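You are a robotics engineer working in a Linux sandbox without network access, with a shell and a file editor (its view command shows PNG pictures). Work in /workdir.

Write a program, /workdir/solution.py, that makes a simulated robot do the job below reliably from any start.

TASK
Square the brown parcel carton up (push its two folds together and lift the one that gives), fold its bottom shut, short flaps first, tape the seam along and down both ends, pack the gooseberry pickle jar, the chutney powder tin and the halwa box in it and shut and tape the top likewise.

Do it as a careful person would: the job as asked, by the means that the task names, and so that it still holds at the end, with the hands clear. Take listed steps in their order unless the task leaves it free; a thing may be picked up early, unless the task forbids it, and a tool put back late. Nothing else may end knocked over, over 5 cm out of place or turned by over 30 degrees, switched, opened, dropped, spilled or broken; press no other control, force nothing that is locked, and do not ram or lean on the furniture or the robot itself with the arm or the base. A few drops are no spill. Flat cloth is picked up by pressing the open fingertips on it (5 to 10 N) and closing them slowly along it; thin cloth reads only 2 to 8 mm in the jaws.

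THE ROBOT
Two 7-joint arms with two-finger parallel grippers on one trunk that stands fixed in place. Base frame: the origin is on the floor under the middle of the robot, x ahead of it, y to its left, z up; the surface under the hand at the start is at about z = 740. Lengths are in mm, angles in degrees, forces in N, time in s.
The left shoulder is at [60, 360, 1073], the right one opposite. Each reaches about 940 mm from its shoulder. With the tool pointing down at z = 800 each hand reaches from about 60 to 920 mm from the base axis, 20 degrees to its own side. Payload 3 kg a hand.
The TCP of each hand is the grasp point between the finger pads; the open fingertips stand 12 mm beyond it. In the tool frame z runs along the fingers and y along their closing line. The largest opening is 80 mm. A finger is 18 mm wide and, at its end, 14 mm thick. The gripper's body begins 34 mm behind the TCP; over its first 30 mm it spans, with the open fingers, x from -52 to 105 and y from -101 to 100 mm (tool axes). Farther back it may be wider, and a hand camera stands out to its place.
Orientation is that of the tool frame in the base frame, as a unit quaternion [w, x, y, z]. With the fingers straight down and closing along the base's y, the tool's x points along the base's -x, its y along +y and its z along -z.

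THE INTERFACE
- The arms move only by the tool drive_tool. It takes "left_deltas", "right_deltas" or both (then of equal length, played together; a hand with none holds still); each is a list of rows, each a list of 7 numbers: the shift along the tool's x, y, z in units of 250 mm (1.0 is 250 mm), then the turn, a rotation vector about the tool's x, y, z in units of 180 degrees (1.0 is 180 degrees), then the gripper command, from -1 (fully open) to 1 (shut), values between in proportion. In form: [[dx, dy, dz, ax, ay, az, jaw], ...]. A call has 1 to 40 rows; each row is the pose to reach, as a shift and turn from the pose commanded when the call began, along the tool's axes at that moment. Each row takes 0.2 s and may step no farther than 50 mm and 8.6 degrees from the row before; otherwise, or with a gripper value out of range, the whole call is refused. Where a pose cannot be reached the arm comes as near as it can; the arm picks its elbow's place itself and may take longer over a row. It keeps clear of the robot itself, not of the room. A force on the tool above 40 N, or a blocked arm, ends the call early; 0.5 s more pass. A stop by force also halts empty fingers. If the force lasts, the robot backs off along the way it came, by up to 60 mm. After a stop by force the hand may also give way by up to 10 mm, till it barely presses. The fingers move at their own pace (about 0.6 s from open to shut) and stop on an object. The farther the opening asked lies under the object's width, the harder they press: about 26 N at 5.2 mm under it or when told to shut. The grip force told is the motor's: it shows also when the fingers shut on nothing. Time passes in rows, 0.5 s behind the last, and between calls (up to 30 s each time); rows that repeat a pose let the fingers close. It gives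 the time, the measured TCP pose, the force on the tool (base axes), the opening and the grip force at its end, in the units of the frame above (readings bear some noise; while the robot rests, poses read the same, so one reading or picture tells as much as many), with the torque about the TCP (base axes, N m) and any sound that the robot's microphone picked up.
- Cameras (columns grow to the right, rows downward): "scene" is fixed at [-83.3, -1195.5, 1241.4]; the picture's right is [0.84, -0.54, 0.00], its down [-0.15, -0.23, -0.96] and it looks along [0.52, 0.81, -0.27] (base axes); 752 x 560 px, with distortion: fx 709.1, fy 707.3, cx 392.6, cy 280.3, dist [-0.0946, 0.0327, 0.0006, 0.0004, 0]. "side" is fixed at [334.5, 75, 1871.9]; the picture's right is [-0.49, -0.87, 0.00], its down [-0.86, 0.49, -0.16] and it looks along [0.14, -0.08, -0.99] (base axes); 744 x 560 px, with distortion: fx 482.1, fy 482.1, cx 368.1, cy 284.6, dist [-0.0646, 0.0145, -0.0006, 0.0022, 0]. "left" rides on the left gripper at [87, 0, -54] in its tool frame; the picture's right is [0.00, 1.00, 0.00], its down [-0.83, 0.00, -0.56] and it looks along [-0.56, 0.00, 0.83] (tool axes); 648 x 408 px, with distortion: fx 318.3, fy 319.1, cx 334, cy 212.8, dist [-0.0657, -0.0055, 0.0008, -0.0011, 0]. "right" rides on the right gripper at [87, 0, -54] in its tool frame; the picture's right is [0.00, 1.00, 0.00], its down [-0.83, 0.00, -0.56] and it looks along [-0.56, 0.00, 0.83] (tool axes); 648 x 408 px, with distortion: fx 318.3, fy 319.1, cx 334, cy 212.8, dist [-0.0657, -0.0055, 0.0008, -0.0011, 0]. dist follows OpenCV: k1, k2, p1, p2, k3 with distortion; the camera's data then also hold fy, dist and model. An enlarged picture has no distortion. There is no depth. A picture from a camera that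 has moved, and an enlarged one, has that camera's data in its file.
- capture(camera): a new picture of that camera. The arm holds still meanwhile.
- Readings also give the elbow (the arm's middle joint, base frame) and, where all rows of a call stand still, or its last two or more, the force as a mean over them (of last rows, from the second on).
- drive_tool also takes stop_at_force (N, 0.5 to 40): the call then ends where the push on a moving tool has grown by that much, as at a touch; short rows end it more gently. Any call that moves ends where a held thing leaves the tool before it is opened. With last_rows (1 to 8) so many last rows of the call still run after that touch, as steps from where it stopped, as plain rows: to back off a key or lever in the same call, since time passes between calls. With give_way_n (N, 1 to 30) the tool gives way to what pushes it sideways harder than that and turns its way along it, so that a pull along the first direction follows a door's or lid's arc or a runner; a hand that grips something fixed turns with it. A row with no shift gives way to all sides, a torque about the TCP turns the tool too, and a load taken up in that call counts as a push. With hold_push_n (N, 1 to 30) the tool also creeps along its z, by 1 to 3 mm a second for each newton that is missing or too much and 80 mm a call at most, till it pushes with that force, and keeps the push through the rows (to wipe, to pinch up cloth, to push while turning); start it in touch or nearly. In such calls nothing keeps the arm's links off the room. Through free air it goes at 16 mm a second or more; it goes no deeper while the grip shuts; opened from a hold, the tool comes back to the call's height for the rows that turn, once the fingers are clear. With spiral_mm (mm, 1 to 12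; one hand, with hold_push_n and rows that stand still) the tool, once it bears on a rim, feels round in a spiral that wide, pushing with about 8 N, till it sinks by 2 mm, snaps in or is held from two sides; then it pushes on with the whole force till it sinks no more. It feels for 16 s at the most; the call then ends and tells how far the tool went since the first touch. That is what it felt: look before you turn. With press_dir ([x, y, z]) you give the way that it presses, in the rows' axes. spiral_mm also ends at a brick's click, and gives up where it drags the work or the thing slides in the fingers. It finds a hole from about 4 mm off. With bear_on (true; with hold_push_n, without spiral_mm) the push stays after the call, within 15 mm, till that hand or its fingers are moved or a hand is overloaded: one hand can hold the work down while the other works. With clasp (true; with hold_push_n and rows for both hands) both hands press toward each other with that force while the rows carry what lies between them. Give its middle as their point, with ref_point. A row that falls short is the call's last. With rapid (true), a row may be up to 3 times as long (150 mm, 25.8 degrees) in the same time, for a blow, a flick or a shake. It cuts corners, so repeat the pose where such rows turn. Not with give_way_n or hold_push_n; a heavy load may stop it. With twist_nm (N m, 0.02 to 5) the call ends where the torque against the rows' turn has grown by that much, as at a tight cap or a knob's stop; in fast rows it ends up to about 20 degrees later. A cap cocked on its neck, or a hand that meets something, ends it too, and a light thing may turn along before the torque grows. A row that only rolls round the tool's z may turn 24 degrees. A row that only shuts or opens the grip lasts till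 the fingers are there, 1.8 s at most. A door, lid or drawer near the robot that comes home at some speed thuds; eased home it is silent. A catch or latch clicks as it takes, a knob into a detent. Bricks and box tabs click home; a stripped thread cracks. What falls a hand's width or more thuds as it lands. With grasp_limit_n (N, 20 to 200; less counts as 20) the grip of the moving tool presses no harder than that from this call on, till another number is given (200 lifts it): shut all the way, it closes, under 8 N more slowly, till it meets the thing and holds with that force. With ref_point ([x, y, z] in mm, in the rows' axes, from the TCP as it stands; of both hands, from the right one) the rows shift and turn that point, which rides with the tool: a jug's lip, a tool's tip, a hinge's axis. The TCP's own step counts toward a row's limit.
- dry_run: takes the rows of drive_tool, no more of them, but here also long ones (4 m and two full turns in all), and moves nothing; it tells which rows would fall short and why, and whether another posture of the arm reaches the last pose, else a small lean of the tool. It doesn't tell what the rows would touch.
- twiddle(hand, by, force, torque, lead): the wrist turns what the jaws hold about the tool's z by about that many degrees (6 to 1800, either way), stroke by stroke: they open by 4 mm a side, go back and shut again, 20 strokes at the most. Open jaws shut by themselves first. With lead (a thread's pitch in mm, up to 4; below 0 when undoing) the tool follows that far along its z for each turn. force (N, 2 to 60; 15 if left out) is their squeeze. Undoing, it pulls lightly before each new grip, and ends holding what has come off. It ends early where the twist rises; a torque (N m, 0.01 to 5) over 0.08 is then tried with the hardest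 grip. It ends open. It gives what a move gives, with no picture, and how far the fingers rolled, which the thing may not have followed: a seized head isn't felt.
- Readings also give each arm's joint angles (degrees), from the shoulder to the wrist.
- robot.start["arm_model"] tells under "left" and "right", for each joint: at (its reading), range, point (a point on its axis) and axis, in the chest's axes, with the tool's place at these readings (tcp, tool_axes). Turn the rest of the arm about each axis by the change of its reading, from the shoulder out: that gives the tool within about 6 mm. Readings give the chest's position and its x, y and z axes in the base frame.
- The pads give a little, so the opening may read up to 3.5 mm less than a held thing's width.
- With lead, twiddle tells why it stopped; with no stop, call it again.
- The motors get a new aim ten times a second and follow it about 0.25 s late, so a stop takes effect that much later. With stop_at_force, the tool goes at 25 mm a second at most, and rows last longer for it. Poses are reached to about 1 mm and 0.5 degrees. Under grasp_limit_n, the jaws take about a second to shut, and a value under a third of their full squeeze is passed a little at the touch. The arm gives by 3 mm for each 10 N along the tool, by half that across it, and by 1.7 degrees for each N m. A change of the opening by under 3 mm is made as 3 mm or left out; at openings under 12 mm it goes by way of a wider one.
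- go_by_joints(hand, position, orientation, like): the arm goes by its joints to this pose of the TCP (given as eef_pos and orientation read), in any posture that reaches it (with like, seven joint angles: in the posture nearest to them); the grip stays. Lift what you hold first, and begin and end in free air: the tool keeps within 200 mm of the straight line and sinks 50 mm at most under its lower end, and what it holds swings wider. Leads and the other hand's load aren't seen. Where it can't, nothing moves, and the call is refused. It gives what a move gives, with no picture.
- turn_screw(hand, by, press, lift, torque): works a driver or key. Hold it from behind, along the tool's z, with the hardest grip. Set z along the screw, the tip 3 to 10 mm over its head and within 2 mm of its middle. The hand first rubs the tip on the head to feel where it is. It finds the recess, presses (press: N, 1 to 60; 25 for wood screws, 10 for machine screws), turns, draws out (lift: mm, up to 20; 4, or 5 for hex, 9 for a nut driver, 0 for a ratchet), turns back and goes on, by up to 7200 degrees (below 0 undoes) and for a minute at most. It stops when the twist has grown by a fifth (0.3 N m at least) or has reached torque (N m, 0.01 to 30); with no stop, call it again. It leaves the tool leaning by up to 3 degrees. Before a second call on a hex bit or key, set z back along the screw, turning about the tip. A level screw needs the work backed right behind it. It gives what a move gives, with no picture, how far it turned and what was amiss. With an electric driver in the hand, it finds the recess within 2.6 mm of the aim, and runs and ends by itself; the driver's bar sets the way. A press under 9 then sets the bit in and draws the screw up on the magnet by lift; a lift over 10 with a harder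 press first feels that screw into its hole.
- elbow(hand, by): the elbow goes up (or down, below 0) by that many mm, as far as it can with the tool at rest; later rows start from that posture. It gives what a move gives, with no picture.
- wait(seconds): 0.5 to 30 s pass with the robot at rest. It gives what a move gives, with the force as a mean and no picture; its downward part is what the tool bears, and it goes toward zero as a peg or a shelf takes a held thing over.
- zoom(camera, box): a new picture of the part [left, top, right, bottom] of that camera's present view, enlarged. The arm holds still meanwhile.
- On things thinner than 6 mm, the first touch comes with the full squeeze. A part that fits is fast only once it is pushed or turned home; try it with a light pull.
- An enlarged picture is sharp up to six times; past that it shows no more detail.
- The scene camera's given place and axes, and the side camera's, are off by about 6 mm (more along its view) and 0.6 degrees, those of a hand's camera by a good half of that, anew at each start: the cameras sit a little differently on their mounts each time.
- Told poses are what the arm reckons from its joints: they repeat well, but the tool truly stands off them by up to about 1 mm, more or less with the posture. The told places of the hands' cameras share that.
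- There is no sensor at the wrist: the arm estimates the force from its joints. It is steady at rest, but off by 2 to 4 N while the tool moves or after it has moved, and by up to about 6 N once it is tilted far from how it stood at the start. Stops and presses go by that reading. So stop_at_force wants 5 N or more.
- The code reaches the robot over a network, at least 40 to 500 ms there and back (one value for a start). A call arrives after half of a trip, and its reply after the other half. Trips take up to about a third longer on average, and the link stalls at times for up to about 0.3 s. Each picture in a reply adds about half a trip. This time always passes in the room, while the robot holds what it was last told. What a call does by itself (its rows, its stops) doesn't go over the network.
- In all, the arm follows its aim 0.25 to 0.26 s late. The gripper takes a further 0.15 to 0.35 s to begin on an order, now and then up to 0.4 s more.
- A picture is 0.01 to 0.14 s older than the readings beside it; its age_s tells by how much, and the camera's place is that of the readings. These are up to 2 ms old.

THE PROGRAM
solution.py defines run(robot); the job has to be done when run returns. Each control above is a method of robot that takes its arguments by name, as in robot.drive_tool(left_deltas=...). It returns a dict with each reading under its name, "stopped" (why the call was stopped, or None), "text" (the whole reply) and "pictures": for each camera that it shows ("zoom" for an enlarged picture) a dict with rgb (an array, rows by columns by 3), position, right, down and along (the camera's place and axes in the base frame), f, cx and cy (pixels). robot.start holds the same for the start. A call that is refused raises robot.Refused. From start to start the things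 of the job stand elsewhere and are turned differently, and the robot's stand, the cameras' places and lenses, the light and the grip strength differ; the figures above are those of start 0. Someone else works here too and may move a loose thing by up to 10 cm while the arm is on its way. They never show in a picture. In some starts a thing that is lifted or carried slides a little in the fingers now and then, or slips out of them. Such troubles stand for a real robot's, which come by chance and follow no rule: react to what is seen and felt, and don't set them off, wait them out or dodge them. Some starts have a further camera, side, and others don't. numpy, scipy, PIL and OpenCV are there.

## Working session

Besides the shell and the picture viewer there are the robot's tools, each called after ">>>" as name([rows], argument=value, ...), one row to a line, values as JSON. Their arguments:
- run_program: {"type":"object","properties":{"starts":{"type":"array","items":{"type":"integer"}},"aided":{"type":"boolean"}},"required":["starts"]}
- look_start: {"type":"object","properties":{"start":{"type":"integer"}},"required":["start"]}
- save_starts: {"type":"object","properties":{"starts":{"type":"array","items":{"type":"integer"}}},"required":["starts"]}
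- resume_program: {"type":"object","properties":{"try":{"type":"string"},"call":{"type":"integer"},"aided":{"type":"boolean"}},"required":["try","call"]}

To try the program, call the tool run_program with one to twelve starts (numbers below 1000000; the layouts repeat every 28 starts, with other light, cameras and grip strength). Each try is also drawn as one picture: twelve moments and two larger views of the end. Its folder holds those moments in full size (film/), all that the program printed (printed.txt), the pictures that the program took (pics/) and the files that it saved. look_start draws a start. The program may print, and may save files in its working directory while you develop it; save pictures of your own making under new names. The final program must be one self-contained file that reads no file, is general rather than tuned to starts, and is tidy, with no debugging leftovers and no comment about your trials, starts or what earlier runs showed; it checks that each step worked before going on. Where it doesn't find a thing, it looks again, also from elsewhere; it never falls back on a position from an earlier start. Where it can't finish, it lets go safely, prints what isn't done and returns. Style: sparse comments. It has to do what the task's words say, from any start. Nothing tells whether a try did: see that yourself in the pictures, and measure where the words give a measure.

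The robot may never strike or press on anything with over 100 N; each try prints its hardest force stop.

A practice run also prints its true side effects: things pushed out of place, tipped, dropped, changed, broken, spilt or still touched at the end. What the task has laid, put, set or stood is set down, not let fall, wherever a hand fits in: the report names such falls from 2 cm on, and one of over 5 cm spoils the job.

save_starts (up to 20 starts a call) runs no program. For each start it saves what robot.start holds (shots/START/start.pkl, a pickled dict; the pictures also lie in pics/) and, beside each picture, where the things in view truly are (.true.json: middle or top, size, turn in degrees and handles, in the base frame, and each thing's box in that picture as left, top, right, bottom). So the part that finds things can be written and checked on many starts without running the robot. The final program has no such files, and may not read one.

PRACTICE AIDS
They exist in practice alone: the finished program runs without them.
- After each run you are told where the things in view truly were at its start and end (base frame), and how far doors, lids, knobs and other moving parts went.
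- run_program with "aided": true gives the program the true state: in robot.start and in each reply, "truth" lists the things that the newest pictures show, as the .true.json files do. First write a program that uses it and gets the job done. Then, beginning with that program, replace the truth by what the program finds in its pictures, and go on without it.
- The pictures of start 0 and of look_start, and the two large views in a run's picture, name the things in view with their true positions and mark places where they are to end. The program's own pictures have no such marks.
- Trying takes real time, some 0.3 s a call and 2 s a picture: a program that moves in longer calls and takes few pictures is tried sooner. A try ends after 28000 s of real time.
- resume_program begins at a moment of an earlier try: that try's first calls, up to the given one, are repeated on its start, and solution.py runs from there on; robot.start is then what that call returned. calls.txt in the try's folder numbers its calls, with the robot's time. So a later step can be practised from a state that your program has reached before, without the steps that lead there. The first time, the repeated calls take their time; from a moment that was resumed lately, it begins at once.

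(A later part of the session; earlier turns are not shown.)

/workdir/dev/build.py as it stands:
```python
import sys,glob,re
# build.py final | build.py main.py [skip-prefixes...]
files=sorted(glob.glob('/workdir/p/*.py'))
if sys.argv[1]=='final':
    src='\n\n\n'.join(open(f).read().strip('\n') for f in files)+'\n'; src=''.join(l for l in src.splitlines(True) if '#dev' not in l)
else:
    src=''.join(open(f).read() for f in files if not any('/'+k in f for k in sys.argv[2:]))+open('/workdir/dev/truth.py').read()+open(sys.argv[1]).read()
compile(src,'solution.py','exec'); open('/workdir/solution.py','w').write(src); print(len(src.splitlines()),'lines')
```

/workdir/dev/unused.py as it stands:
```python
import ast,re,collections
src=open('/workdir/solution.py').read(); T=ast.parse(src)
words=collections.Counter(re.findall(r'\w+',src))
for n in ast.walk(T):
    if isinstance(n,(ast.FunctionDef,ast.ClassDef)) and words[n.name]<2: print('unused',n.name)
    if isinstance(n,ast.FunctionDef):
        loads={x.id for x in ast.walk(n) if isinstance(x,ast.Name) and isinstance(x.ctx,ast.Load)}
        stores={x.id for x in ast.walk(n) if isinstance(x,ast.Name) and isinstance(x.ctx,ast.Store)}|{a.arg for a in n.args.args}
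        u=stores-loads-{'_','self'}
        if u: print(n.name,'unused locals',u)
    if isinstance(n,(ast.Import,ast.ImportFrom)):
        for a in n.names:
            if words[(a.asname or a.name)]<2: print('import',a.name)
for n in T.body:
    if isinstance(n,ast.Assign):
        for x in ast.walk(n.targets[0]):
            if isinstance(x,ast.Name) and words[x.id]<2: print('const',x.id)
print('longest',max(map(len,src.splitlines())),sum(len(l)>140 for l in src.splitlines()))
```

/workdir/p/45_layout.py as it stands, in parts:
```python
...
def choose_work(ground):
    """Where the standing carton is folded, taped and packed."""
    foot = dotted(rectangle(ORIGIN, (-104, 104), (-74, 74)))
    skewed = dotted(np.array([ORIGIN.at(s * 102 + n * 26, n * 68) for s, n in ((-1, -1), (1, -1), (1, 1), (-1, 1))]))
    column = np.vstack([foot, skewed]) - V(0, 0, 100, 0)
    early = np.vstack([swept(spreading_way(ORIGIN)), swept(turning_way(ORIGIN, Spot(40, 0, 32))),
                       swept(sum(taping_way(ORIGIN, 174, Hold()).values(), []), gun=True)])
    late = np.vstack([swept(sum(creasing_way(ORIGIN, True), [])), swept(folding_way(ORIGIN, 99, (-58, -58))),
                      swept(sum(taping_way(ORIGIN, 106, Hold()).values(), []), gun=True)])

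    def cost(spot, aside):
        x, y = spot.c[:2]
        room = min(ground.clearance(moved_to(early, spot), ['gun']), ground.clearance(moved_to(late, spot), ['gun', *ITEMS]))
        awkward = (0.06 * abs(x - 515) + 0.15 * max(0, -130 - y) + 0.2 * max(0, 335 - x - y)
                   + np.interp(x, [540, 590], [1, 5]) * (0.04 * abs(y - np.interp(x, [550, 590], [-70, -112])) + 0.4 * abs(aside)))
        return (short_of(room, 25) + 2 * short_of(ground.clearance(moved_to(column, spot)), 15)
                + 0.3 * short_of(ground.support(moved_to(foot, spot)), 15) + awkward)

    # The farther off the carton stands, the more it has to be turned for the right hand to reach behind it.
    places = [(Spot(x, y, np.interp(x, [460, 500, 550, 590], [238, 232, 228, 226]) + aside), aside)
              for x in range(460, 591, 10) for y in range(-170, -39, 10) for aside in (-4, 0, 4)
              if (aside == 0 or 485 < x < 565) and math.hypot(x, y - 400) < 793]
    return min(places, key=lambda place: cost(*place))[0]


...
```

```bash
cd /workdir && cat runs/149_start178/log.txt runs/149_start178/printed.txt 2>/dev/null | grep -v MOVED | cut -c1-160; sed -i 's/swept(folding_way(ORIGIN, 99, (-58, -58)))/swept(folding_way(ORIGIN, 99, True, (-58, -58)))/' p/45_layout.py; sed -n 33,38p p/45_layout.py; python3 dev/build.py final && python3 dev/unused.py
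```

```text
start (-0.3,-1.3,-0.3) [47. 44.] [-54. -55.] FL [-0.3 -2.4  1.2]
1 (-0.2,-1.4,-0.2) [47. 44.] [-54. -55.] FL [1.4 0.1 2.6]
2 (-0.1,-1.6,-0.2) [47. 60.] [-54. -55.] FL [1.4 0.8 1.5]
3 (-0.1,-1.6,-0.2) [47. 63.] [-54. -55.] FL [-0.3 -3.4  1.5]
4 (-0.9,-1.8,-0.3) [59. 63.] [-54. -55.] FL [-0.7 -1.2  2.5]
5 (-0.7,-1.7,-0.1) [70. 72.] [-54. -55.] FL [ 1.5 -0.3  3.1]
6 (-0.7,-1.7,-0.1) [99. 99.] [-54. -55.] FL [ 1.8 -0.6  9.8]
end (-0.6,-1.4,-0.2) [88. 88.] [44. 40.] FL [0.5 1.5 1.5]
    early = np.vstack([swept(spreading_way(ORIGIN)), swept(turning_way(ORIGIN, Spot(40, 0, 32))),
                       swept(sum(taping_way(ORIGIN, 174, Hold()).values(), []), gun=True)])
    late = np.vstack([swept(sum(creasing_way(ORIGIN, True), [])), swept(folding_way(ORIGIN, 99, True, (-58, -58))),
                      swept(sum(taping_way(ORIGIN, 106, Hold()).values(), []), gun=True)])

    def cost(spot, aside):
2005 lines
longest 140 0
```

```bash
cd /workdir && cp solution.py final6.py && diff final5.py final6.py | head -50; grep -c "#dev\|pickle\|truth" solution.py
```

```text
586,588c586,588
< def keeper_pose(box, z, n=-28.0, lean=0.0):
<     """Left hand with one finger on each short flap."""
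<     return tip_at(box.at(0, n, z), frame(box.n * sind(lean) - UP * cosd(lean), -box.n))
---
> def keeper_pose(box, s, n, z, roll):
>     """Left hand with one finger on each short flap; roll lowers the finger towards e."""
>     return tip_at(box.at(s, n, z), rot(box.n, roll) @ frame(box.n * sind(6) - UP * cosd(6), -box.n))
753c753
< def folding_way(box, hinge, angles):
---
> def folding_way(box, hinge, shut, angles):
767,768c767,768
<     def keeper(z, n=-28):
<         return jaws(keeper_pose(box, hinge + z, n, 6), 80)
---
>     def keeper(z, n=-28, s=0, roll=0):
>         return jaws(keeper_pose(box, s, n, hinge + z, roll), 80)
771c771,774
<     way = [key(keeper(110), far[0][0]), key(keeper(48)), key(keeper(-8), step=12), key(right=far[0][1])]
---
>     # The top's short flaps may spring back farther than the fingers span, so they are caught one after the other.
>     landing = [(70, 8, 14, 45), (48, 8, 14, 9), (48, -5, 14, 7), (35, -6, 0, 7), (25, 0, 0, 7)] if shut else [(48, 0, 0, 45)]
>     way = [key(keeper(110), far[0][0])] + [key(keeper(z, s=s, roll=roll), step=step, turn=5) for z, s, roll, step in landing]
>     way += [key(keeper(-8), step=12), key(right=far[0][1])]
1492c1495
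<     late = np.vstack([swept(sum(creasing_way(ORIGIN, True), [])), swept(folding_way(ORIGIN, 99, (-58, -58))),
---
>     late = np.vstack([swept(sum(creasing_way(ORIGIN, True), [])), swept(folding_way(ORIGIN, 99, True, (-58, -58))),
1747c1750
<         self.do(folding_way(self.carton.spot, self.carton.hinge, self.carton.long))
---
>         self.do(folding_way(self.carton.spot, self.carton.hinge, self.carton.shut, self.carton.long))
1
```

>>> run_program(starts=[180,181,182,183,184,185,186,187,188,189])

```text
start 180: the program ran to its end; ended at 786 s after 340 calls; force stops 0; side effects: none; picture: runs/150_start180/film.png
truly, at the start (base frame, mm): brown parcel carton middle [528.0, -242.0, 742.0], turned -122.0 degrees; gooseberry pickle jar middle [618.0, -25.0, 782.0], turned 38.0 degrees; brown parcel carton inside top [490.0, -219.0, 813.0], turned -122.0 degrees; chutney powder tin middle [563.0, 47.0, 783.0], turned 38.0 degrees; halwa box middle [508.0, 118.0, 778.0], turned 38.0 degrees; brown parcel carton back top flap middle [528.0, -407.0, 751.0], turned to 0.0 degrees (shut 90.0, open 0.0); brown parcel carton back wall middle [454.0, -361.0, 751.0], turned to 178.0 degrees (shut 90.0, open 0.0); brown parcel carton front top flap middle [601.0, -287.0, 742.0], turned to 0.0 degrees (shut 90.0, open 0.0); brown parcel carton left top flap middle [614.0, -260.0, 748.0], turned to 0.0 degrees (shut 90.0, open 0.0); brown parcel carton left wall middle [543.0, -216.0, 748.0], turned to 2.0 degrees (shut 90.0, open 0.0); brown parcel carton back bottom flap middle [381.0, -316.0, 751.0], turned to 0.0 degrees (shut 90.0, open 0.0); brown parcel carton right bottom flap middle [368.0, -344.0, 744.0], turned to -0.0 degrees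 (shut 90.0, open 0.0); brown parcel carton front bottom flap middle [454.0, -197.0, 742.0], turned to 0.0 degrees (shut 90.0, open 0.0); brown parcel carton left bottom flap middle [473.0, -173.0, 748.0], turned to 0.0 degrees (shut 90.0, open 0.0); food board middle [563.0, 47.0, 744.0], turned 38.0 degrees; blue tape gun middle [513.0, -588.0, 769.0], turned 9.0 degrees
truly, at the end (base frame, mm): brown parcel carton middle [523.0, -207.0, 792.0], turned -122.0 degrees; gooseberry pickle jar middle [420.0, -221.0, 781.0], turned 37.0 degrees; brown parcel carton inside top [462.0, -169.0, 748.0], turned -122.0 degrees; chutney powder tin middle [502.0, -125.0, 782.0], turned 35.0 degrees; halwa box middle [461.0, -172.0, 777.0], turned 119.0 degrees; brown parcel carton right top flap middle [424.0, -227.0, 839.0], turned to 90.0 degrees (shut 90.0, open 0.0); brown parcel carton back top flap middle [428.0, -155.0, 843.0], turned to 90.2 degrees (shut 90.0, open 0.0); brown parcel carton left top flap middle [497.0, -116.0, 839.0], turned to 90.0 degrees (shut 90.0, open 0.0); brown parcel carton front top flap middle [493.0, -188.0, 843.0], turned to 90.3 degrees (shut 90.0, open 0.0); brown parcel carton right wall middle [407.0, -258.0, 792.0], turned to 87.2 degrees (shut 90.0, open 0.0)
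truly, parts that move: brown parcel carton back top flap turns from 90 (shut) to 0 (open) degrees: 0 at the start, -75.4 to 90.2 on the way, 90.2 at the end; brown parcel carton back wall turns from 90 (shut) to 0 (open) degrees: 178 at the start, 85.6 to 178 on the way, 92.8 at the end; brown parcel carton front top flap turns from 90 (shut) to 0 (open) degrees: 0 at the start, -76.2 to 90.3 on the way, 90.3 at the end; brown parcel carton left top flap turns from 90 (shut) to 0 (open) degrees: 0 at the start, -0.2 to 99.6 on the way, 90 at the end; brown parcel carton left wall turns from 90 (shut) to 0 (open) degrees: 2 at the start, 2 to 94.4 on the way, 87.2 at the end; brown parcel carton back bottom flap turns from 90 (shut) to 0 (open) degrees: 0 at the start, -2.8 to 90.3 on the way, 90 at the end; brown parcel carton right bottom flap turns from 90 (shut) to 0 (open) degrees: -0 at the start, -0 to 105.5 on the way, 89.7 at the end; brown parcel carton front bottom flap turns from 90 (shut) to 0 (open) degrees: 0 at the start, -2.1 to 90.3 on the way, 90 at the end
The carton is packed and taped.

start 181: the program ran to its end; ended at 750 s after 320 calls; force stops 0; side effects: none; picture: runs/150_start181/film.png
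truly, at the start (base frame, mm): brown parcel carton middle [657.0, -117.0, 742.0], turned -63.0 degrees; gooseberry pickle jar middle [521.0, 119.0, 782.0], turned -59.0 degrees; brown parcel carton inside top [617.0, -137.0, 813.0], turned -63.0 degrees; chutney powder tin middle [598.0, 165.0, 783.0], turned -59.0 degrees; halwa box middle [675.0, 211.0, 778.0], turned -59.0 degrees; brown parcel carton back bottom flap middle [643.0, -281.0, 751.0], turned to 0.0 degrees (shut 90.0, open 0.0); brown parcel carton right bottom flap middle [660.0, -306.0, 744.0], turned to -0.0 degrees (shut 90.0, open 0.0); brown parcel carton back wall middle [720.0, -242.0, 751.0], turned to 178.0 degrees (shut 90.0, open 0.0); blue tape gun middle [655.0, -458.0, 769.0], turned 7.0 degrees; brown parcel carton front bottom flap middle [580.0, -156.0, 742.0], turned to 0.0 degrees (shut 90.0, open 0.0); food board middle [598.0, 165.0, 744.0], turned -59.0 degrees; brown parcel carton left bottom flap middle [570.0, -127.0, 748.0], turned to 0.0 degrees (shut 90.0, open 0.0); brown parcel carton left wall middle [643.0, -90.0, 748.0], turned to 2.0 degrees (shut 90.0, open 0.0); brown parcel carton back top flap middle [797.0, -204.0, 751.0], turned to 0.0 degrees (shut 90.0, open 0.0); brown parcel carton right top flap middle [807.0, -232.0, 744.0], turned to -0.0 degrees (shut 90.0, open 0.0); brown parcel carton front top flap middle [734.0, -79.0, 742.0], turned to 0.0 degrees (shut 90.0, open 0.0)
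truly, at the end (base frame, mm): brown parcel carton middle [628.0, -184.0, 792.0], turned -132.0 degrees; gooseberry pickle jar middle [525.0, -178.0, 781.0], turned -71.0 degrees; brown parcel carton inside top [574.0, -136.0, 748.0], turned -132.0 degrees; chutney powder tin middle [623.0, -97.0, 782.0], turned 69.0 degrees; halwa box middle [573.0, -139.0, 777.0], turned -71.0 degrees; brown parcel carton right top flap middle [527.0, -187.0, 839.0], turned to 90.0 degrees (shut 90.0, open 0.0); brown parcel carton back top flap middle [543.0, -117.0, 843.0], turned to 90.3 degrees (shut 90.0, open 0.0); brown parcel carton left top flap middle [617.0, -90.0, 839.0], turned to 90.0 degrees (shut 90.0, open 0.0); brown parcel carton front top flap middle [601.0, -160.0, 843.0], turned to 90.3 degrees (shut 90.0, open 0.0); brown parcel carton right wall middle [504.0, -215.0, 792.0], turned to 87.3 degrees (shut 90.0, open 0.0); brown parcel carton back wall middle [516.0, -93.0, 792.0], turned to 92.7 degrees (shut 90.0, open 0.0)
truly, parts that move: brown parcel carton back bottom flap turns from 90 (shut) to 0 (open) degrees: 0 at the start, -2.2 to 90.3 on the way, 90 at the end; brown parcel carton right bottom flap turns from 90 (shut) to 0 (open) degrees: -0 at the start, -0 to 105.4 on the way, 89.7 at the end; brown parcel carton back wall turns from 90 (shut) to 0 (open) degrees: 178 at the start, 86.1 to 178 on the way, 92.7 at the end; brown parcel carton front bottom flap turns from 90 (shut) to 0 (open) degrees: 0 at the start, -2.2 to 90.3 on the way, 90 at the end; brown parcel carton left bottom flap turns from 90 (shut) to 0 (open) degrees: 0 at the start, 0 to 104.9 on the way, 89.7 at the end; brown parcel carton left wall turns from 90 (shut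) to 0 (open) degrees: 2 at the start, 2 to 93.9 on the way, 87.3 at the end; brown parcel carton back top flap turns from 90 (shut) to 0 (open) degrees: 0 at the start, -70.3 to 90.3 on the way, 90.3 at the end; brown parcel carton right top flap turns from 90 (shut) to 0 (open) degrees: -0 at the start, -0 to 107 on the way, 90 at the end
The carton is packed and taped.

start 182: the program ran to its end; ended at 695 s after 315 calls; force stops 0; side effects: none; picture: runs/150_start182/film.png
truly, at the start (base frame, mm): brown parcel carton middle [540.0, -210.0, 742.0], turned -90.0 degrees; gooseberry pickle jar middle [423.0, 83.0, 782.0], turned -85.0 degrees; brown parcel carton inside top [495.0, -210.0, 813.0], turned -90.0 degrees; chutney powder tin middle [513.0, 90.0, 783.0], turned -86.0 degrees; halwa box middle [603.0, 97.0, 778.0], turned -85.0 degrees; brown parcel carton back bottom flap middle [454.0, -350.0, 751.0], turned to 0.0 degrees (shut 90.0, open 0.0); brown parcel carton right bottom flap middle [458.0, -380.0, 744.0], turned to -0.0 degrees (shut 90.0, open 0.0); brown parcel carton back wall middle [540.0, -350.0, 751.0], turned to 178.0 degrees (shut 90.0, open 0.0); brown parcel carton right wall middle [540.0, -380.0, 744.0], turned to 2.0 degrees (shut 90.0, open 0.0); brown parcel carton front bottom flap middle [454.0, -210.0, 742.0], turned to 0.0 degrees (shut 90.0, open 0.0); brown parcel carton left bottom flap middle [458.0, -180.0, 748.0], turned to 0.0 degrees (shut 90.0, open 0.0); food board middle [513.0, 90.0, 744.0], turned -85.0 degrees; brown parcel carton left wall middle [540.0, -180.0, 748.0], turned to 2.0 degrees (shut 90.0, open 0.0); brown parcel carton back top flap middle [626.0, -350.0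, 751.0], turned to 0.0 degrees (shut 90.0, open 0.0); brown parcel carton right top flap middle [622.0, -380.0, 744.0], turned to -0.0 degrees (shut 90.0, open 0.0); brown parcel carton front top flap middle [626.0, -210.0, 742.0], turned to 0.0 degrees (shut 90.0, open 0.0)
truly, at the end (base frame, mm): brown parcel carton middle [594.0, -216.0, 792.0], turned -135.0 degrees; gooseberry pickle jar middle [492.0, -203.0, 781.0], turned -80.0 degrees; brown parcel carton inside top [544.0, -165.0, 748.0], turned -135.0 degrees; chutney powder tin middle [595.0, -130.0, 782.0], turned 19.0 degrees; halwa box middle [541.0, -169.0, 777.0], turned -74.0 degrees; brown parcel carton right top flap middle [493.0, -213.0, 839.0], turned to 89.7 degrees (shut 90.0, open 0.0); brown parcel carton back top flap middle [513.0, -144.0, 843.0], turned to 90.1 degrees (shut 90.0, open 0.0); brown parcel carton front top flap middle [569.0, -191.0, 843.0], turned to 90.1 degrees (shut 90.0, open 0.0); brown parcel carton left top flap middle [589.0, -122.0, 839.0], turned to 89.7 degrees (shut 90.0, open 0.0); brown parcel carton right wall middle [469.0, -240.0, 792.0], turned to 87.2 degrees (shut 90.0, open 0.0); brown parcel carton back wall middle [488.0, -119.0, 792.0], turned to 92.8 degrees (shut 90.0, open 0.0)
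truly, parts that move: brown parcel carton back bottom flap turns from 90 (shut) to 0 (open) degrees: 0 at the start, -5.6 to 90 on the way, 90 at the end; brown parcel carton right bottom flap turns from 90 (shut) to 0 (open) degrees: -0 at the start, -0.3 to 105.2 on the way, 89.7 at the end; brown parcel carton back wall turns from 90 (shut) to 0 (open) degrees: 178 at the start, 84.3 to 178 on the way, 92.8 at the end; brown parcel carton right wall turns from 90 (shut) to 0 (open) degrees: 2 at the start, 2 to 95.7 on the way, 87.2 at the end; brown parcel carton front bottom flap turns from 90 (shut) to 0 (open) degrees: 0 at the start, -1.9 to 90 on the way, 90 at the end; brown parcel carton left bottom flap turns from 90 (shut) to 0 (open) degrees: 0 at the start, 0 to 105.4 on the way, 89.7 at the end; brown parcel carton left wall turns from 90 (shut) to 0 (open) degrees: 2 at the start, 2 to 95.7 on the way, 87.2 at the end; brown parcel carton back top flap turns from 90 (shut) to 0 (open) degrees: 0 at the start, -76.3 to 90.1 on the way, 90.1 at the end
The carton is packed and taped.

start 183: the program ran to its end; ended at 683 s after 296 calls; force stops 0; side effects: none; picture: runs/150_start183/film.png
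truly, at the start (base frame, mm): brown parcel carton middle [590.0, -60.0, 742.0], turned -90.0 degrees; gooseberry pickle jar middle [528.0, 151.0, 782.0], turned 3.0 degrees; brown parcel carton inside top [545.0, -60.0, 813.0], turned -90.0 degrees; chutney powder tin middle [523.0, 241.0, 783.0], turned 3.0 degrees; halwa box middle [518.0, 331.0, 778.0], turned 3.0 degrees; brown parcel carton back top flap middle [676.0, -200.0, 751.0], turned to 0.0 degrees (shut 90.0, open 0.0); brown parcel carton right top flap middle [672.0, -230.0, 744.0], turned to -0.0 degrees (shut 90.0, open 0.0); brown parcel carton back wall middle [590.0, -200.0, 751.0], turned to 178.0 degrees (shut 90.0, open 0.0); food board middle [523.0, 241.0, 744.0], turned 3.0 degrees; brown parcel carton right wall middle [590.0, -230.0, 744.0], turned to 2.0 degrees (shut 90.0, open 0.0); blue tape gun middle [620.0, -430.0, 769.0], turned 10.0 degrees; brown parcel carton back bottom flap middle [504.0, -200.0, 751.0], turned to 0.0 degrees (shut 90.0, open 0.0); brown parcel carton right bottom flap middle [508.0, -230.0, 744.0], turned to -0.0 degrees (shut 90.0, open 0.0); brown parcel carton front top flap middle [676.0, -60.0, 742.0], turned to 0.0 degrees (shut 90.0, open 0.0); brown parcel carton left top flap middle [672.0, -30.0, 748.0], turned to 0.0 degrees (shut 90.0, open 0.0); brown parcel carton left wall middle [590.0, -30.0, 748.0], turned to 2.0 degrees (shut 90.0, open 0.0)
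truly, at the end (base frame, mm): brown parcel carton middle [587.0, -112.0, 792.0], turned -130.0 degrees; gooseberry pickle jar middle [483.0, -110.0, 781.0], turned -11.0 degrees; brown parcel carton inside top [533.0, -66.0, 748.0], turned -130.0 degrees; chutney powder tin middle [577.0, -29.0, 782.0], turned 74.0 degrees; halwa box middle [531.0, -71.0, 777.0], turned -69.0 degrees; brown parcel carton right top flap middle [486.0, -118.0, 839.0], turned to 90.0 degrees (shut 90.0, open 0.0); brown parcel carton back top flap middle [501.0, -47.0, 843.0], turned to 90.3 degrees (shut 90.0, open 0.0); brown parcel carton left top flap middle [574.0, -19.0, 839.0], turned to 90.0 degrees (shut 90.0, open 0.0); brown parcel carton front top flap middle [560.0, -89.0, 843.0], turned to 90.3 degrees (shut 90.0, open 0.0); brown parcel carton right wall middle [465.0, -146.0, 792.0], turned to 87.2 degrees (shut 90.0, open 0.0); brown parcel carton back wall middle [474.0, -24.0, 792.0], turned to 92.8 degrees (shut 90.0, open 0.0)
truly, parts that move: brown parcel carton back top flap turns from 90 (shut) to 0 (open) degrees: 0 at the start, -76 to 90.3 on the way, 90.3 at the end; brown parcel carton right top flap turns from 90 (shut) to 0 (open) degrees: -0 at the start, -0 to 106.3 on the way, 90 at the end; brown parcel carton back wall turns from 90 (shut) to 0 (open) degrees: 178 at the start, 86 to 178 on the way, 92.8 at the end; brown parcel carton right wall turns from 90 (shut) to 0 (open) degrees: 2 at the start, 2 to 94 on the way, 87.2 at the end; brown parcel carton back bottom flap turns from 90 (shut) to 0 (open) degrees: 0 at the start, -2 to 90.3 on the way, 90 at the end; brown parcel carton right bottom flap turns from 90 (shut) to 0 (open) degrees: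 -0 at the start, -0 to 105.4 on the way, 89.7 at the end; brown parcel carton front top flap turns from 90 (shut) to 0 (open) degrees: 0 at the start, -74.4 to 90.3 on the way, 90.3 at the end; brown parcel carton left top flap turns from 90 (shut) to 0 (open) degrees: 0 at the start, -0.2 to 106.3 on the way, 90 at the end
The carton is packed and taped.

start 184: the program ran to its end; ended at 682 s after 315 calls; force stops 0; side effects: none; picture: runs/150_start184/film.png
truly, at the start (base frame, mm): brown parcel carton middle [525.0, -205.0, 742.0], turned -80.0 degrees; gooseberry pickle jar middle [543.0, 198.0, 782.0], turned -119.0 degrees; brown parcel carton inside top [481.0, -213.0, 813.0], turned -80.0 degrees; chutney powder tin middle [621.0, 155.0, 783.0], turned -119.0 degrees; halwa box middle [700.0, 111.0, 778.0], turned -119.0 degrees; brown parcel carton back top flap middle [634.0, -329.0, 751.0], turned to 0.0 degrees (shut 90.0, open 0.0); brown parcel carton back wall middle [548.0, -343.0, 751.0], turned to 178.0 degrees (shut 90.0, open 0.0); brown parcel carton front top flap middle [610.0, -191.0, 742.0], turned to 0.0 degrees (shut 90.0, open 0.0); brown parcel carton left top flap middle [601.0, -162.0, 748.0], turned to 0.0 degrees (shut 90.0, open 0.0); brown parcel carton right wall middle [554.0, -373.0, 744.0], turned to 2.0 degrees (shut 90.0, open 0.0); brown parcel carton left wall middle [520.0, -176.0, 748.0], turned to 2.0 degrees (shut 90.0, open 0.0); brown parcel carton back bottom flap middle [463.0, -358.0, 751.0], turned to 0.0 degrees (shut 90.0, open 0.0); brown parcel carton right bottom flap middle [472.0, -387.0, 744.0], turned to -0.0 degrees (shut 90.0, open 0.0); brown parcel carton front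 bottom flap middle [440.0, -220.0, 742.0], turned to 0.0 degrees (shut 90.0, open 0.0); brown parcel carton left bottom flap middle [438.0, -190.0, 748.0], turned to 0.0 degrees (shut 90.0, open 0.0); food board middle [621.0, 155.0, 744.0], turned -119.0 degrees
truly, at the end (base frame, mm): brown parcel carton middle [548.0, -168.0, 792.0], turned -126.0 degrees; gooseberry pickle jar middle [444.0, -175.0, 781.0], turned -124.0 degrees; brown parcel carton inside top [489.0, -127.0, 748.0], turned -126.0 degrees; chutney powder tin middle [535.0, -83.0, 782.0], turned 56.0 degrees; halwa box middle [489.0, -129.0, 777.0], turned -64.0 degrees; brown parcel carton right top flap middle [448.0, -182.0, 839.0], turned to 89.8 degrees (shut 90.0, open 0.0); brown parcel carton back top flap middle [456.0, -111.0, 843.0], turned to 90.1 degrees (shut 90.0, open 0.0); brown parcel carton left top flap middle [527.0, -76.0, 839.0], turned to 89.8 degrees (shut 90.0, open 0.0); brown parcel carton front top flap middle [519.0, -148.0, 843.0], turned to 90.1 degrees (shut 90.0, open 0.0); brown parcel carton right wall middle [428.0, -212.0, 792.0], turned to 87.2 degrees (shut 90.0, open 0.0)
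truly, parts that move: brown parcel carton back top flap turns from 90 (shut) to 0 (open) degrees: 0 at the start, -74.8 to 90.1 on the way, 90.1 at the end; brown parcel carton back wall turns from 90 (shut) to 0 (open) degrees: 178 at the start, 85.1 to 178 on the way, 92.8 at the end; brown parcel carton front top flap turns from 90 (shut) to 0 (open) degrees: 0 at the start, -75.8 to 90.2 on the way, 90.1 at the end; brown parcel carton left top flap turns from 90 (shut) to 0 (open) degrees: 0 at the start, 0 to 102.8 on the way, 89.8 at the end; brown parcel carton right wall turns from 90 (shut) to 0 (open) degrees: 2 at the start, 2 to 94.9 on the way, 87.2 at the end; brown parcel carton left wall turns from 90 (shut) to 0 (open) degrees: 2 at the start, 2 to 94.9 on the way, 87.2 at the end; brown parcel carton back bottom flap turns from 90 (shut) to 0 (open) degrees: 0 at the start, -5.7 to 90.1 on the way, 90 at the end; brown parcel carton right bottom flap turns from 90 (shut) to 0 (open) degrees: -0 at the start, -0 to 104.9 on the way, 89.7 at the end
The carton is packed and taped.

start 185: the program ran to its end; ended at 789 s after 310 calls; force stops 0; side effects: none; picture: runs/150_start185/film.png
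truly, at the start (base frame, mm): brown parcel carton middle [557.0, -128.0, 742.0], turned -88.0 degrees; gooseberry pickle jar middle [719.0, 83.0, 782.0], turned 75.0 degrees; brown parcel carton inside top [513.0, -129.0, 813.0], turned -88.0 degrees; chutney powder tin middle [633.0, 107.0, 783.0], turned 75.0 degrees; halwa box middle [546.0, 130.0, 778.0], turned 75.0 degrees; food board middle [633.0, 107.0, 744.0], turned 75.0 degrees; brown parcel carton back top flap middle [649.0, -264.0, 751.0], turned to 0.0 degrees (shut 90.0, open 0.0); brown parcel carton back wall middle [563.0, -267.0, 751.0], turned to 178.0 degrees (shut 90.0, open 0.0); brown parcel carton right top flap middle [647.0, -294.0, 744.0], turned to -0.0 degrees (shut 90.0, open 0.0); brown parcel carton right wall middle [564.0, -298.0, 744.0], turned to 2.0 degrees (shut 90.0, open 0.0); brown parcel carton back bottom flap middle [477.0, -271.0, 751.0], turned to 0.0 degrees (shut 90.0, open 0.0); brown parcel carton right bottom flap middle [482.0, -301.0, 744.0], turned to -0.0 degrees (shut 90.0, open 0.0); brown parcel carton front top flap middle [644.0, -124.0, 742.0], turned to 0.0 degrees (shut 90.0, open 0.0); brown parcel carton left top flap middle [639.0, -94.0, 748.0], turned to 0.0 degrees (shut 90.0, open 0.0); brown parcel carton left wall middle [556.0, -98.0, 748.0], turned to 2.0 degrees (shut 90.0, open 0.0); brown parcel carton front bottom flap middle [471.0, -131.0, 742.0], turned to 0.0 degrees (shut 90.0, open 0.0)
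truly, at the end (base frame, mm): brown parcel carton middle [578.0, -173.0, 792.0], turned -124.0 degrees; gooseberry pickle jar middle [474.0, -182.0, 781.0], turned 71.0 degrees; brown parcel carton inside top [518.0, -132.0, 748.0], turned -124.0 degrees; chutney powder tin middle [561.0, -91.0, 782.0], turned -110.0 degrees; halwa box middle [518.0, -134.0, 777.0], turned 117.0 degrees; brown parcel carton right top flap middle [478.0, -189.0, 839.0], turned to 90.0 degrees (shut 90.0, open 0.0); brown parcel carton back top flap middle [485.0, -117.0, 843.0], turned to 90.3 degrees (shut 90.0, open 0.0); brown parcel carton left top flap middle [555.0, -81.0, 839.0], turned to 90.0 degrees (shut 90.0, open 0.0); brown parcel carton front top flap middle [548.0, -153.0, 843.0], turned to 90.3 degrees (shut 90.0, open 0.0); brown parcel carton right wall middle [459.0, -219.0, 792.0], turned to 87.2 degrees (shut 90.0, open 0.0)
truly, parts that move: brown parcel carton back top flap turns from 90 (shut) to 0 (open) degrees: 0 at the start, -74.9 to 90.3 on the way, 90.3 at the end; brown parcel carton back wall turns from 90 (shut) to 0 (open) degrees: 178 at the start, 85.2 to 178 on the way, 92.8 at the end; brown parcel carton right top flap turns from 90 (shut) to 0 (open) degrees: -0 at the start, -0 to 97.4 on the way, 90 at the end; brown parcel carton right wall turns from 90 (shut) to 0 (open) degrees: 2 at the start, 2 to 94.8 on the way, 87.2 at the end; brown parcel carton back bottom flap turns from 90 (shut) to 0 (open) degrees: 0 at the start, -2.5 to 90.3 on the way, 90 at the end; brown parcel carton right bottom flap turns from 90 (shut) to 0 (open) degrees: -0 at the start, -0.1 to 105.5 on the way, 89.7 at the end; brown parcel carton front top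 flap turns from 90 (shut) to 0 (open) degrees: 0 at the start, -75.7 to 90.3 on the way, 90.3 at the end; brown parcel carton left top flap turns from 90 (shut) to 0 (open) degrees: 0 at the start, -0.3 to 100.2 on the way, 90 at the end
The carton is packed and taped.

start 186: the program ran to its end; ended at 756 s after 309 calls; force stops 0; side effects: none; picture: runs/150_start186/film.png
truly, at the start (base frame, mm): brown parcel carton middle [540.0, -110.0, 742.0], turned -90.0 degrees; gooseberry pickle jar middle [552.0, 243.0, 782.0], turned -125.0 degrees; brown parcel carton inside top [495.0, -110.0, 813.0], turned -90.0 degrees; chutney powder tin middle [626.0, 192.0, 783.0], turned -125.0 degrees; halwa box middle [700.0, 141.0, 778.0], turned -125.0 degrees; brown parcel carton back wall middle [540.0, -250.0, 751.0], turned to 178.0 degrees (shut 90.0, open 0.0); brown parcel carton back bottom flap middle [454.0, -250.0, 751.0], turned to 0.0 degrees (shut 90.0, open 0.0); brown parcel carton back top flap middle [626.0, -250.0, 751.0], turned to 0.0 degrees (shut 90.0, open 0.0); food board middle [626.0, 192.0, 744.0], turned -125.0 degrees; brown parcel carton right bottom flap middle [458.0, -280.0, 744.0], turned to -0.0 degrees (shut 90.0, open 0.0); brown parcel carton left wall middle [540.0, -80.0, 748.0], turned to 2.0 degrees (shut 90.0, open 0.0); brown parcel carton front bottom flap middle [454.0, -110.0, 742.0], turned to 0.0 degrees (shut 90.0, open 0.0); brown parcel carton left bottom flap middle [458.0, -80.0, 748.0], turned to 0.0 degrees (shut 90.0, open 0.0); brown parcel carton front top flap middle [626.0, -110.0, 742.0], turned to 0.0 degrees (shut 90.0, open 0.0); brown parcel carton left top flap middle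 [622.0, -80.0, 748.0], turned to 0.0 degrees (shut 90.0, open 0.0); blue tape gun middle [570.0, -480.0, 769.0], turned 10.0 degrees
truly, at the end (base frame, mm): brown parcel carton middle [553.0, -137.0, 792.0], turned -126.0 degrees; gooseberry pickle jar middle [448.0, -140.0, 781.0], turned -129.0 degrees; brown parcel carton inside top [495.0, -95.0, 748.0], turned -126.0 degrees; chutney powder tin middle [538.0, -56.0, 782.0], turned -131.0 degrees; halwa box middle [492.0, -97.0, 777.0], turned -65.0 degrees; brown parcel carton right top flap middle [453.0, -150.0, 839.0], turned to 89.8 degrees (shut 90.0, open 0.0); brown parcel carton back top flap middle [462.0, -79.0, 843.0], turned to 90.1 degrees (shut 90.0, open 0.0); brown parcel carton left top flap middle [533.0, -45.0, 839.0], turned to 89.8 degrees (shut 90.0, open 0.0); brown parcel carton front top flap middle [524.0, -116.0, 843.0], turned to 90.1 degrees (shut 90.0, open 0.0); brown parcel carton right wall middle [433.0, -180.0, 792.0], turned to 87.2 degrees (shut 90.0, open 0.0); brown parcel carton back wall middle [433.0, -58.0, 792.0], turned to 92.8 degrees (shut 90.0, open 0.0)
truly, parts that move: brown parcel carton back wall turns from 90 (shut) to 0 (open) degrees: 178 at the start, 84.8 to 178 on the way, 92.8 at the end; brown parcel carton back bottom flap turns from 90 (shut) to 0 (open) degrees: 0 at the start, -1.5 to 90.1 on the way, 90 at the end; brown parcel carton back top flap turns from 90 (shut) to 0 (open) degrees: 0 at the start, -76.3 to 90.1 on the way, 90.1 at the end; brown parcel carton right bottom flap turns from 90 (shut) to 0 (open) degrees: -0 at the start, -0 to 105 on the way, 89.7 at the end; brown parcel carton left wall turns from 90 (shut) to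 0 (open) degrees: 2 at the start, 2 to 95.2 on the way, 87.2 at the end; brown parcel carton front bottom flap turns from 90 (shut) to 0 (open) degrees: 0 at the start, -1.5 to 90.1 on the way, 90 at the end; brown parcel carton left bottom flap turns from 90 (shut) to 0 (open) degrees: 0 at the start, 0 to 104 on the way, 89.7 at the end; brown parcel carton front top flap turns from 90 (shut) to 0 (open) degrees: 0 at the start, -74.6 to 90.1 on the way, 90.1 at the end
The carton is packed and taped.

start 187: the program ran to its end; ended at 752 s after 318 calls; force stops 0; side effects: none; picture: runs/150_start187/film.png
truly, at the start (base frame, mm): brown parcel carton middle [697.0, -32.0, 742.0], turned -101.0 degrees; gooseberry pickle jar middle [813.0, 200.0, 782.0], turned 13.0 degrees; brown parcel carton inside top [653.0, -23.0, 813.0], turned -101.0 degrees; chutney powder tin middle [793.0, 288.0, 783.0], turned 13.0 degrees; halwa box middle [773.0, 376.0, 778.0], turned 13.0 degrees; brown parcel carton back wall middle [670.0, -169.0, 751.0], turned to 178.0 degrees (shut 90.0, open 0.0); brown parcel carton back bottom flap middle [586.0, -153.0, 751.0], turned to 0.0 degrees (shut 90.0, open 0.0); brown parcel carton back top flap middle [755.0, -186.0, 751.0], turned to 0.0 degrees (shut 90.0, open 0.0); blue tape gun middle [720.0, -380.0, 769.0], turned 10.0 degrees; brown parcel carton front bottom flap middle [612.0, -15.0, 742.0], turned to 0.0 degrees (shut 90.0, open 0.0); brown parcel carton left wall middle [703.0, -2.0, 748.0], turned to 2.0 degrees (shut 90.0, open 0.0); brown parcel carton front top flap middle [782.0, -48.0, 742.0], turned to 0.0 degrees (shut 90.0, open 0.0); brown parcel carton left bottom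 flap middle [622.0, 14.0, 748.0], turned to 0.0 degrees (shut 90.0, open 0.0); brown parcel carton left top flap middle [784.0, -18.0, 748.0], turned to 0.0 degrees (shut 90.0, open 0.0); food board middle [793.0, 288.0, 744.0], turned 13.0 degrees
truly, at the end (base frame, mm): brown parcel carton middle [652.0, -150.0, 792.0], turned -134.0 degrees; gooseberry pickle jar middle [548.0, -138.0, 781.0], turned -21.0 degrees; brown parcel carton inside top [601.0, -99.0, 748.0], turned -134.0 degrees; chutney powder tin middle [649.0, -67.0, 782.0], turned 19.0 degrees; halwa box middle [598.0, -103.0, 777.0], turned -74.0 degrees; brown parcel carton right top flap middle [551.0, -148.0, 839.0], turned to 90.0 degrees (shut 90.0, open 0.0); brown parcel carton back top flap middle [571.0, -79.0, 843.0], turned to 90.3 degrees (shut 90.0, open 0.0); brown parcel carton left top flap middle [646.0, -55.0, 839.0], turned to 90.0 degrees (shut 90.0, open 0.0); brown parcel carton front top flap middle [627.0, -125.0, 843.0], turned to 90.3 degrees (shut 90.0, open 0.0); brown parcel carton right wall middle [527.0, -175.0, 792.0], turned to 87.2 degrees (shut 90.0, open 0.0); brown parcel carton back wall middle [545.0, -54.0, 792.0], turned to 92.8 degrees (shut 90.0, open 0.0)
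truly, parts that move: brown parcel carton back wall turns from 90 (shut) to 0 (open) degrees: 178 at the start, 86.1 to 178 on the way, 92.8 at the end; brown parcel carton back bottom flap turns from 90 (shut) to 0 (open) degrees: 0 at the start, -2.7 to 90.2 on the way, 90 at the end; brown parcel carton back top flap turns from 90 (shut) to 0 (open) degrees: 0 at the start, -76 to 90.3 on the way, 90.3 at the end; brown parcel carton front bottom flap turns from 90 (shut) to 0 (open) degrees: 0 at the start, -2.8 to 90.3 on the way, 90 at the end; brown parcel carton left wall turns from 90 (shut) to 0 (open) degrees: 2 at the start, 2 to 93.9 on the way, 87.2 at the end; brown parcel carton front top flap turns from 90 (shut) to 0 (open) degrees: 0 at the start, -73.2 to 90.3 on the way, 90.3 at the end; brown parcel carton left bottom flap turns from 90 (shut) to 0 (open) degrees: 0 at the start, 0 to 104.1 on the way, 89.7 at the end; brown parcel carton left top flap turns from 90 (shut) to 0 (open) degrees: 0 at the start, -0.6 to 97.6 on the way, 90 at the end
The carton is packed and taped.

start 188: the program ran to its end; ended at 771 s after 318 calls; force stops 0; side effects: none; picture: runs/150_start188/film.png
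truly, at the start (base frame, mm): brown parcel carton middle [648.0, -151.0, 742.0], turned -61.0 degrees; gooseberry pickle jar middle [745.0, 182.0, 782.0], turned 76.0 degrees; brown parcel carton inside top [609.0, -173.0, 813.0], turned -61.0 degrees; chutney powder tin middle [658.0, 204.0, 783.0], turned 76.0 degrees; halwa box middle [570.0, 225.0, 778.0], turned 76.0 degrees; brown parcel carton left bottom flap middle [561.0, -165.0, 748.0], turned to 0.0 degrees (shut 90.0, open 0.0); brown parcel carton front bottom flap middle [572.0, -193.0, 742.0], turned to 0.0 degrees (shut 90.0, open 0.0); food board middle [658.0, 204.0, 744.0], turned 76.0 degrees; brown parcel carton back bottom flap middle [641.0, -315.0, 751.0], turned to 0.0 degrees (shut 90.0, open 0.0); brown parcel carton right bottom flap middle [659.0, -339.0, 744.0], turned to -0.0 degrees (shut 90.0, open 0.0); brown parcel carton left wall middle [633.0, -125.0, 748.0], turned to 2.0 degrees (shut 90.0, open 0.0); brown parcel carton back wall middle [716.0, -273.0, 751.0], turned to 178.0 degrees (shut 90.0, open 0.0); blue tape gun middle [666.0, -485.0, 769.0], turned 27.0 degrees; brown parcel carton left top flap middle [705.0, -84.0, 748.0], turned to 0.0 degrees (shut 90.0, open 0.0); brown parcel carton front top flap middle [723.0, -109.0, 742.0], turned to 0.0 degrees (shut 90.0, open 0.0)
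truly, at the end (base frame, mm): brown parcel carton middle [640.0, -146.0, 792.0], turned -133.0 degrees; gooseberry pickle jar middle [535.0, -140.0, 781.0], turned 84.0 degrees; brown parcel carton inside top [587.0, -97.0, 748.0], turned -133.0 degrees; chutney powder tin middle [634.0, -61.0, 782.0], turned 144.0 degrees; halwa box middle [586.0, -101.0, 777.0], turned 109.0 degrees; brown parcel carton right top flap middle [539.0, -148.0, 839.0], turned to 89.8 degrees (shut 90.0, open 0.0); brown parcel carton back top flap middle [556.0, -78.0, 843.0], turned to 90.1 degrees (shut 90.0, open 0.0); brown parcel carton left top flap middle [631.0, -52.0, 839.0], turned to 89.8 degrees (shut 90.0, open 0.0); brown parcel carton front top flap middle [614.0, -122.0, 843.0], turned to 90.1 degrees (shut 90.0, open 0.0); brown parcel carton right wall middle [516.0, -175.0, 792.0], turned to 87.2 degrees (shut 90.0, open 0.0); brown parcel carton back wall middle [530.0, -54.0, 792.0], turned to 92.8 degrees (shut 90.0, open 0.0)
truly, parts that move: brown parcel carton left bottom flap turns from 90 (shut) to 0 (open) degrees: 0 at the start, 0 to 105.3 on the way, 89.7 at the end; brown parcel carton front bottom flap turns from 90 (shut) to 0 (open) degrees: 0 at the start, -1.7 to 90.3 on the way, 90 at the end; brown parcel carton back bottom flap turns from 90 (shut) to 0 (open) degrees: 0 at the start, -1.6 to 90.2 on the way, 90 at the end; brown parcel carton right bottom flap turns from 90 (shut) to 0 (open) degrees: -0 at the start, -0 to 105.5 on the way, 89.7 at the end; brown parcel carton left wall turns from 90 (shut) to 0 (open) degrees: 2 at the start, 2 to 94 on the way, 87.2 at the end; brown parcel carton back wall turns from 90 (shut) to 0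 (open) degrees: 178 at the start, 86 to 178 on the way, 92.8 at the end; brown parcel carton left top flap turns from 90 (shut) to 0 (open) degrees: 0 at the start, -0.5 to 105 on the way, 89.8 at the end; brown parcel carton front top flap turns from 90 (shut) to 0 (open) degrees: 0 at the start, -73.8 to 90.1 on the way, 90.1 at the end
The carton is packed and taped.

start 189: the program ran to its end; ended at 835 s after 308 calls; force stops 0; side effects: none; picture: runs/150_start189/film.png
truly, at the start (base frame, mm): brown parcel carton middle [490.0, -10.0, 742.0], turned -90.0 degrees; gooseberry pickle jar middle [606.0, 249.0, 782.0], turned 59.0 degrees; brown parcel carton inside top [445.0, -10.0, 813.0], turned -90.0 degrees; chutney powder tin middle [529.0, 295.0, 783.0], turned 59.0 degrees; halwa box middle [452.0, 341.0, 778.0], turned 59.0 degrees; food board middle [529.0, 295.0, 744.0], turned 59.0 degrees; brown parcel carton back top flap middle [576.0, -150.0, 751.0], turned to 0.0 degrees (shut 90.0, open 0.0); brown parcel carton right top flap middle [572.0, -180.0, 744.0], turned to -0.0 degrees (shut 90.0, open 0.0); brown parcel carton back wall middle [490.0, -150.0, 751.0], turned to 178.0 degrees (shut 90.0, open 0.0); brown parcel carton right wall middle [490.0, -180.0, 744.0], turned to 2.0 degrees (shut 90.0, open 0.0); carton leaflet middle [840.0, -380.0, 873.0], turned -102.0 degrees; blue tape gun middle [520.0, -380.0, 769.0], turned 10.0 degrees; brown parcel carton front top flap middle [576.0, -10.0, 742.0], turned to 0.0 degrees (shut 90.0, open 0.0); brown parcel carton left top flap middle [572.0, 20.0, 748.0], turned to 0.0 degrees (shut 90.0, open 0.0); brown parcel carton back bottom flap middle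 [404.0, -150.0, 751.0], turned to 0.0 degrees (shut 90.0, open 0.0); brown parcel carton right bottom flap middle [408.0, -180.0, 744.0], turned to -0.0 degrees (shut 90.0, open 0.0)
truly, at the end (base frame, mm): brown parcel carton middle [580.0, -131.0, 792.0], turned -130.0 degrees; gooseberry pickle jar middle [477.0, -131.0, 781.0], turned 48.0 degrees; brown parcel carton inside top [525.0, -85.0, 748.0], turned -130.0 degrees; chutney powder tin middle [575.0, -47.0, 782.0], turned -135.0 degrees; halwa box middle [525.0, -89.0, 777.0], turned 111.0 degrees; brown parcel carton right top flap middle [479.0, -138.0, 839.0], turned to 90.0 degrees (shut 90.0, open 0.0); brown parcel carton back top flap middle [493.0, -67.0, 843.0], turned to 90.3 degrees (shut 90.0, open 0.0); brown parcel carton left top flap middle [566.0, -38.0, 839.0], turned to 90.0 degrees (shut 90.0, open 0.0); brown parcel carton front top flap middle [552.0, -108.0, 843.0], turned to 90.3 degrees (shut 90.0, open 0.0); brown parcel carton right wall middle [457.0, -166.0, 792.0], turned to 87.2 degrees (shut 90.0, open 0.0); brown parcel carton back wall middle [465.0, -44.0, 792.0], turned to 92.8 degrees (shut 90.0, open 0.0)
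truly, parts that move: brown parcel carton back top flap turns from 90 (shut) to 0 (open) degrees: 0 at the start, -74.7 to 90.3 on the way, 90.3 at the end; brown parcel carton right top flap turns from 90 (shut) to 0 (open) degrees: -0 at the start, -0 to 99.3 on the way, 90 at the end; brown parcel carton back wall turns from 90 (shut) to 0 (open) degrees: 178 at the start, 84.9 to 178 on the way, 92.8 at the end; brown parcel carton right wall turns from 90 (shut) to 0 (open) degrees: 2 at the start, 2 to 95.1 on the way, 87.2 at the end; brown parcel carton front top flap turns from 90 (shut) to 0 (open) degrees: 0 at the start, -76 to 90.4 on the way, 90.3 at the end; brown parcel carton left top flap turns from 90 (shut) to 0 (open) degrees: 0 at the start, 0 to 98.7 on the way, 90 at the end; brown parcel carton back bottom flap turns from 90 (shut) to 0 (open) degrees: 0 at the start, -5 to 90.3 on the way, 90 at the end; brown parcel carton right bottom flap turns from 90 (shut) to 0 (open) degrees: -0 at the start, -0 to 105.3 on the way, 89.7 at the end
The carton is packed and taped.
```

```bash
cd /workdir && python3 dev/verify.py 150; cmp solution.py final6.py && cmp solution.py runs/150_start180/solution.py && echo same; grep -n "#dev\|pickle\|truth\|[^_a-z]open(\|^import\|^from" solution.py; echo; grep -n "print(" solution.py; echo; grep -n "#" solution.py | grep -v -- "-----" | cut -c1-170; echo; cat runs/150_start*/printed.txt | sort | uniq -c; sed -n 1,14p solution.py
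```

```text
same
6:import contextlib
7:import dataclasses
8:import functools
9:import itertools
10:import math
11:import re
13:import cv2
14:import numpy as np
15:from scipy.ndimage import gaussian_filter1d, map_coordinates
16:from scipy.optimize import least_squares
17:from scipy.spatial.transform import Rotation
1044:ITEMS = HALWA, JAR, TIN = 'halwa box', 'gooseberry pickle jar', 'chutney powder tin'

1624:            print('Interrupted:', mishap)
1856:            print('The tape was not heard to part.')
2003:        print(f'Stopped: {failure}. Not done: ' + '; '.join(name for name, _, _ in steps))
2005:        print('The carton is packed and taped.')

116:STRETCHED = 27.0  # elbow angle of the longest reach
117:LINKS = 21  # spheres around an arm's links
119:# Solids are modelled as rows of spheres (x, y, z, radius).
771:    # The top's short flaps may spring back farther than the fingers span, so they are caught one after the other.
835:WALL_DEPTHS = (10, 26, 42)  # where the tape is pressed onto an end wall, below the edge
854:        # The fingers close as they descend, so that they keep their places on the turning flaps.
1047:BOARD, FLOOR = 8, 7  # heights of the board that the items come on, and of the carton's floor
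1048:# The rim of the gun's blue parts, points on its roll and points that are not blue. A fallen gun shows its plate.
1080:        glaring = (smooth[..., 0] > 248) & (cool < -0.85) & (abs(green) < 0.3)  # orange that overexposes the red channel
1286:        # A flap may stand at any angle.
1384:        if name == HALWA and scores.max() < 0.75:  # glare bleaches its top to the colour of card
1506:    # The farther off the carton stands, the more it has to be turned for the right hand to reach behind it.
1575:# Where each item goes in the carton (s, n), the heading of the hand's camera from e, and the hand's lean.
1577:HANDLE, ROLL = (18, 26), (45, 62)  # the openings that tell that this part of the gun is in the fingers
1578:ELSEWHERE = (0, 0), (-90, -60), (-60, 110), (110, 0), (0, 160), (-180, 40)  # where to look for an item that has gone
1740:        # The flaps jam until they have drawn the carton square, so they are worked in.
1966:        # The box is too long for the fingers, so it is stood on its end.

     10 The carton is packed and taped.
"""Erect a flat carton, tape its bottom, pack three items and tape its top.

Carton axes: e runs along its length (to the robot's right), n across it (away from the robot).
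Lengths are in mm, angles in degrees. A hand pose is (position, rotation matrix[, opening]).
"""
import contextlib
import dataclasses
import functools
import itertools
import math
import re

import cv2
import numpy as np
```

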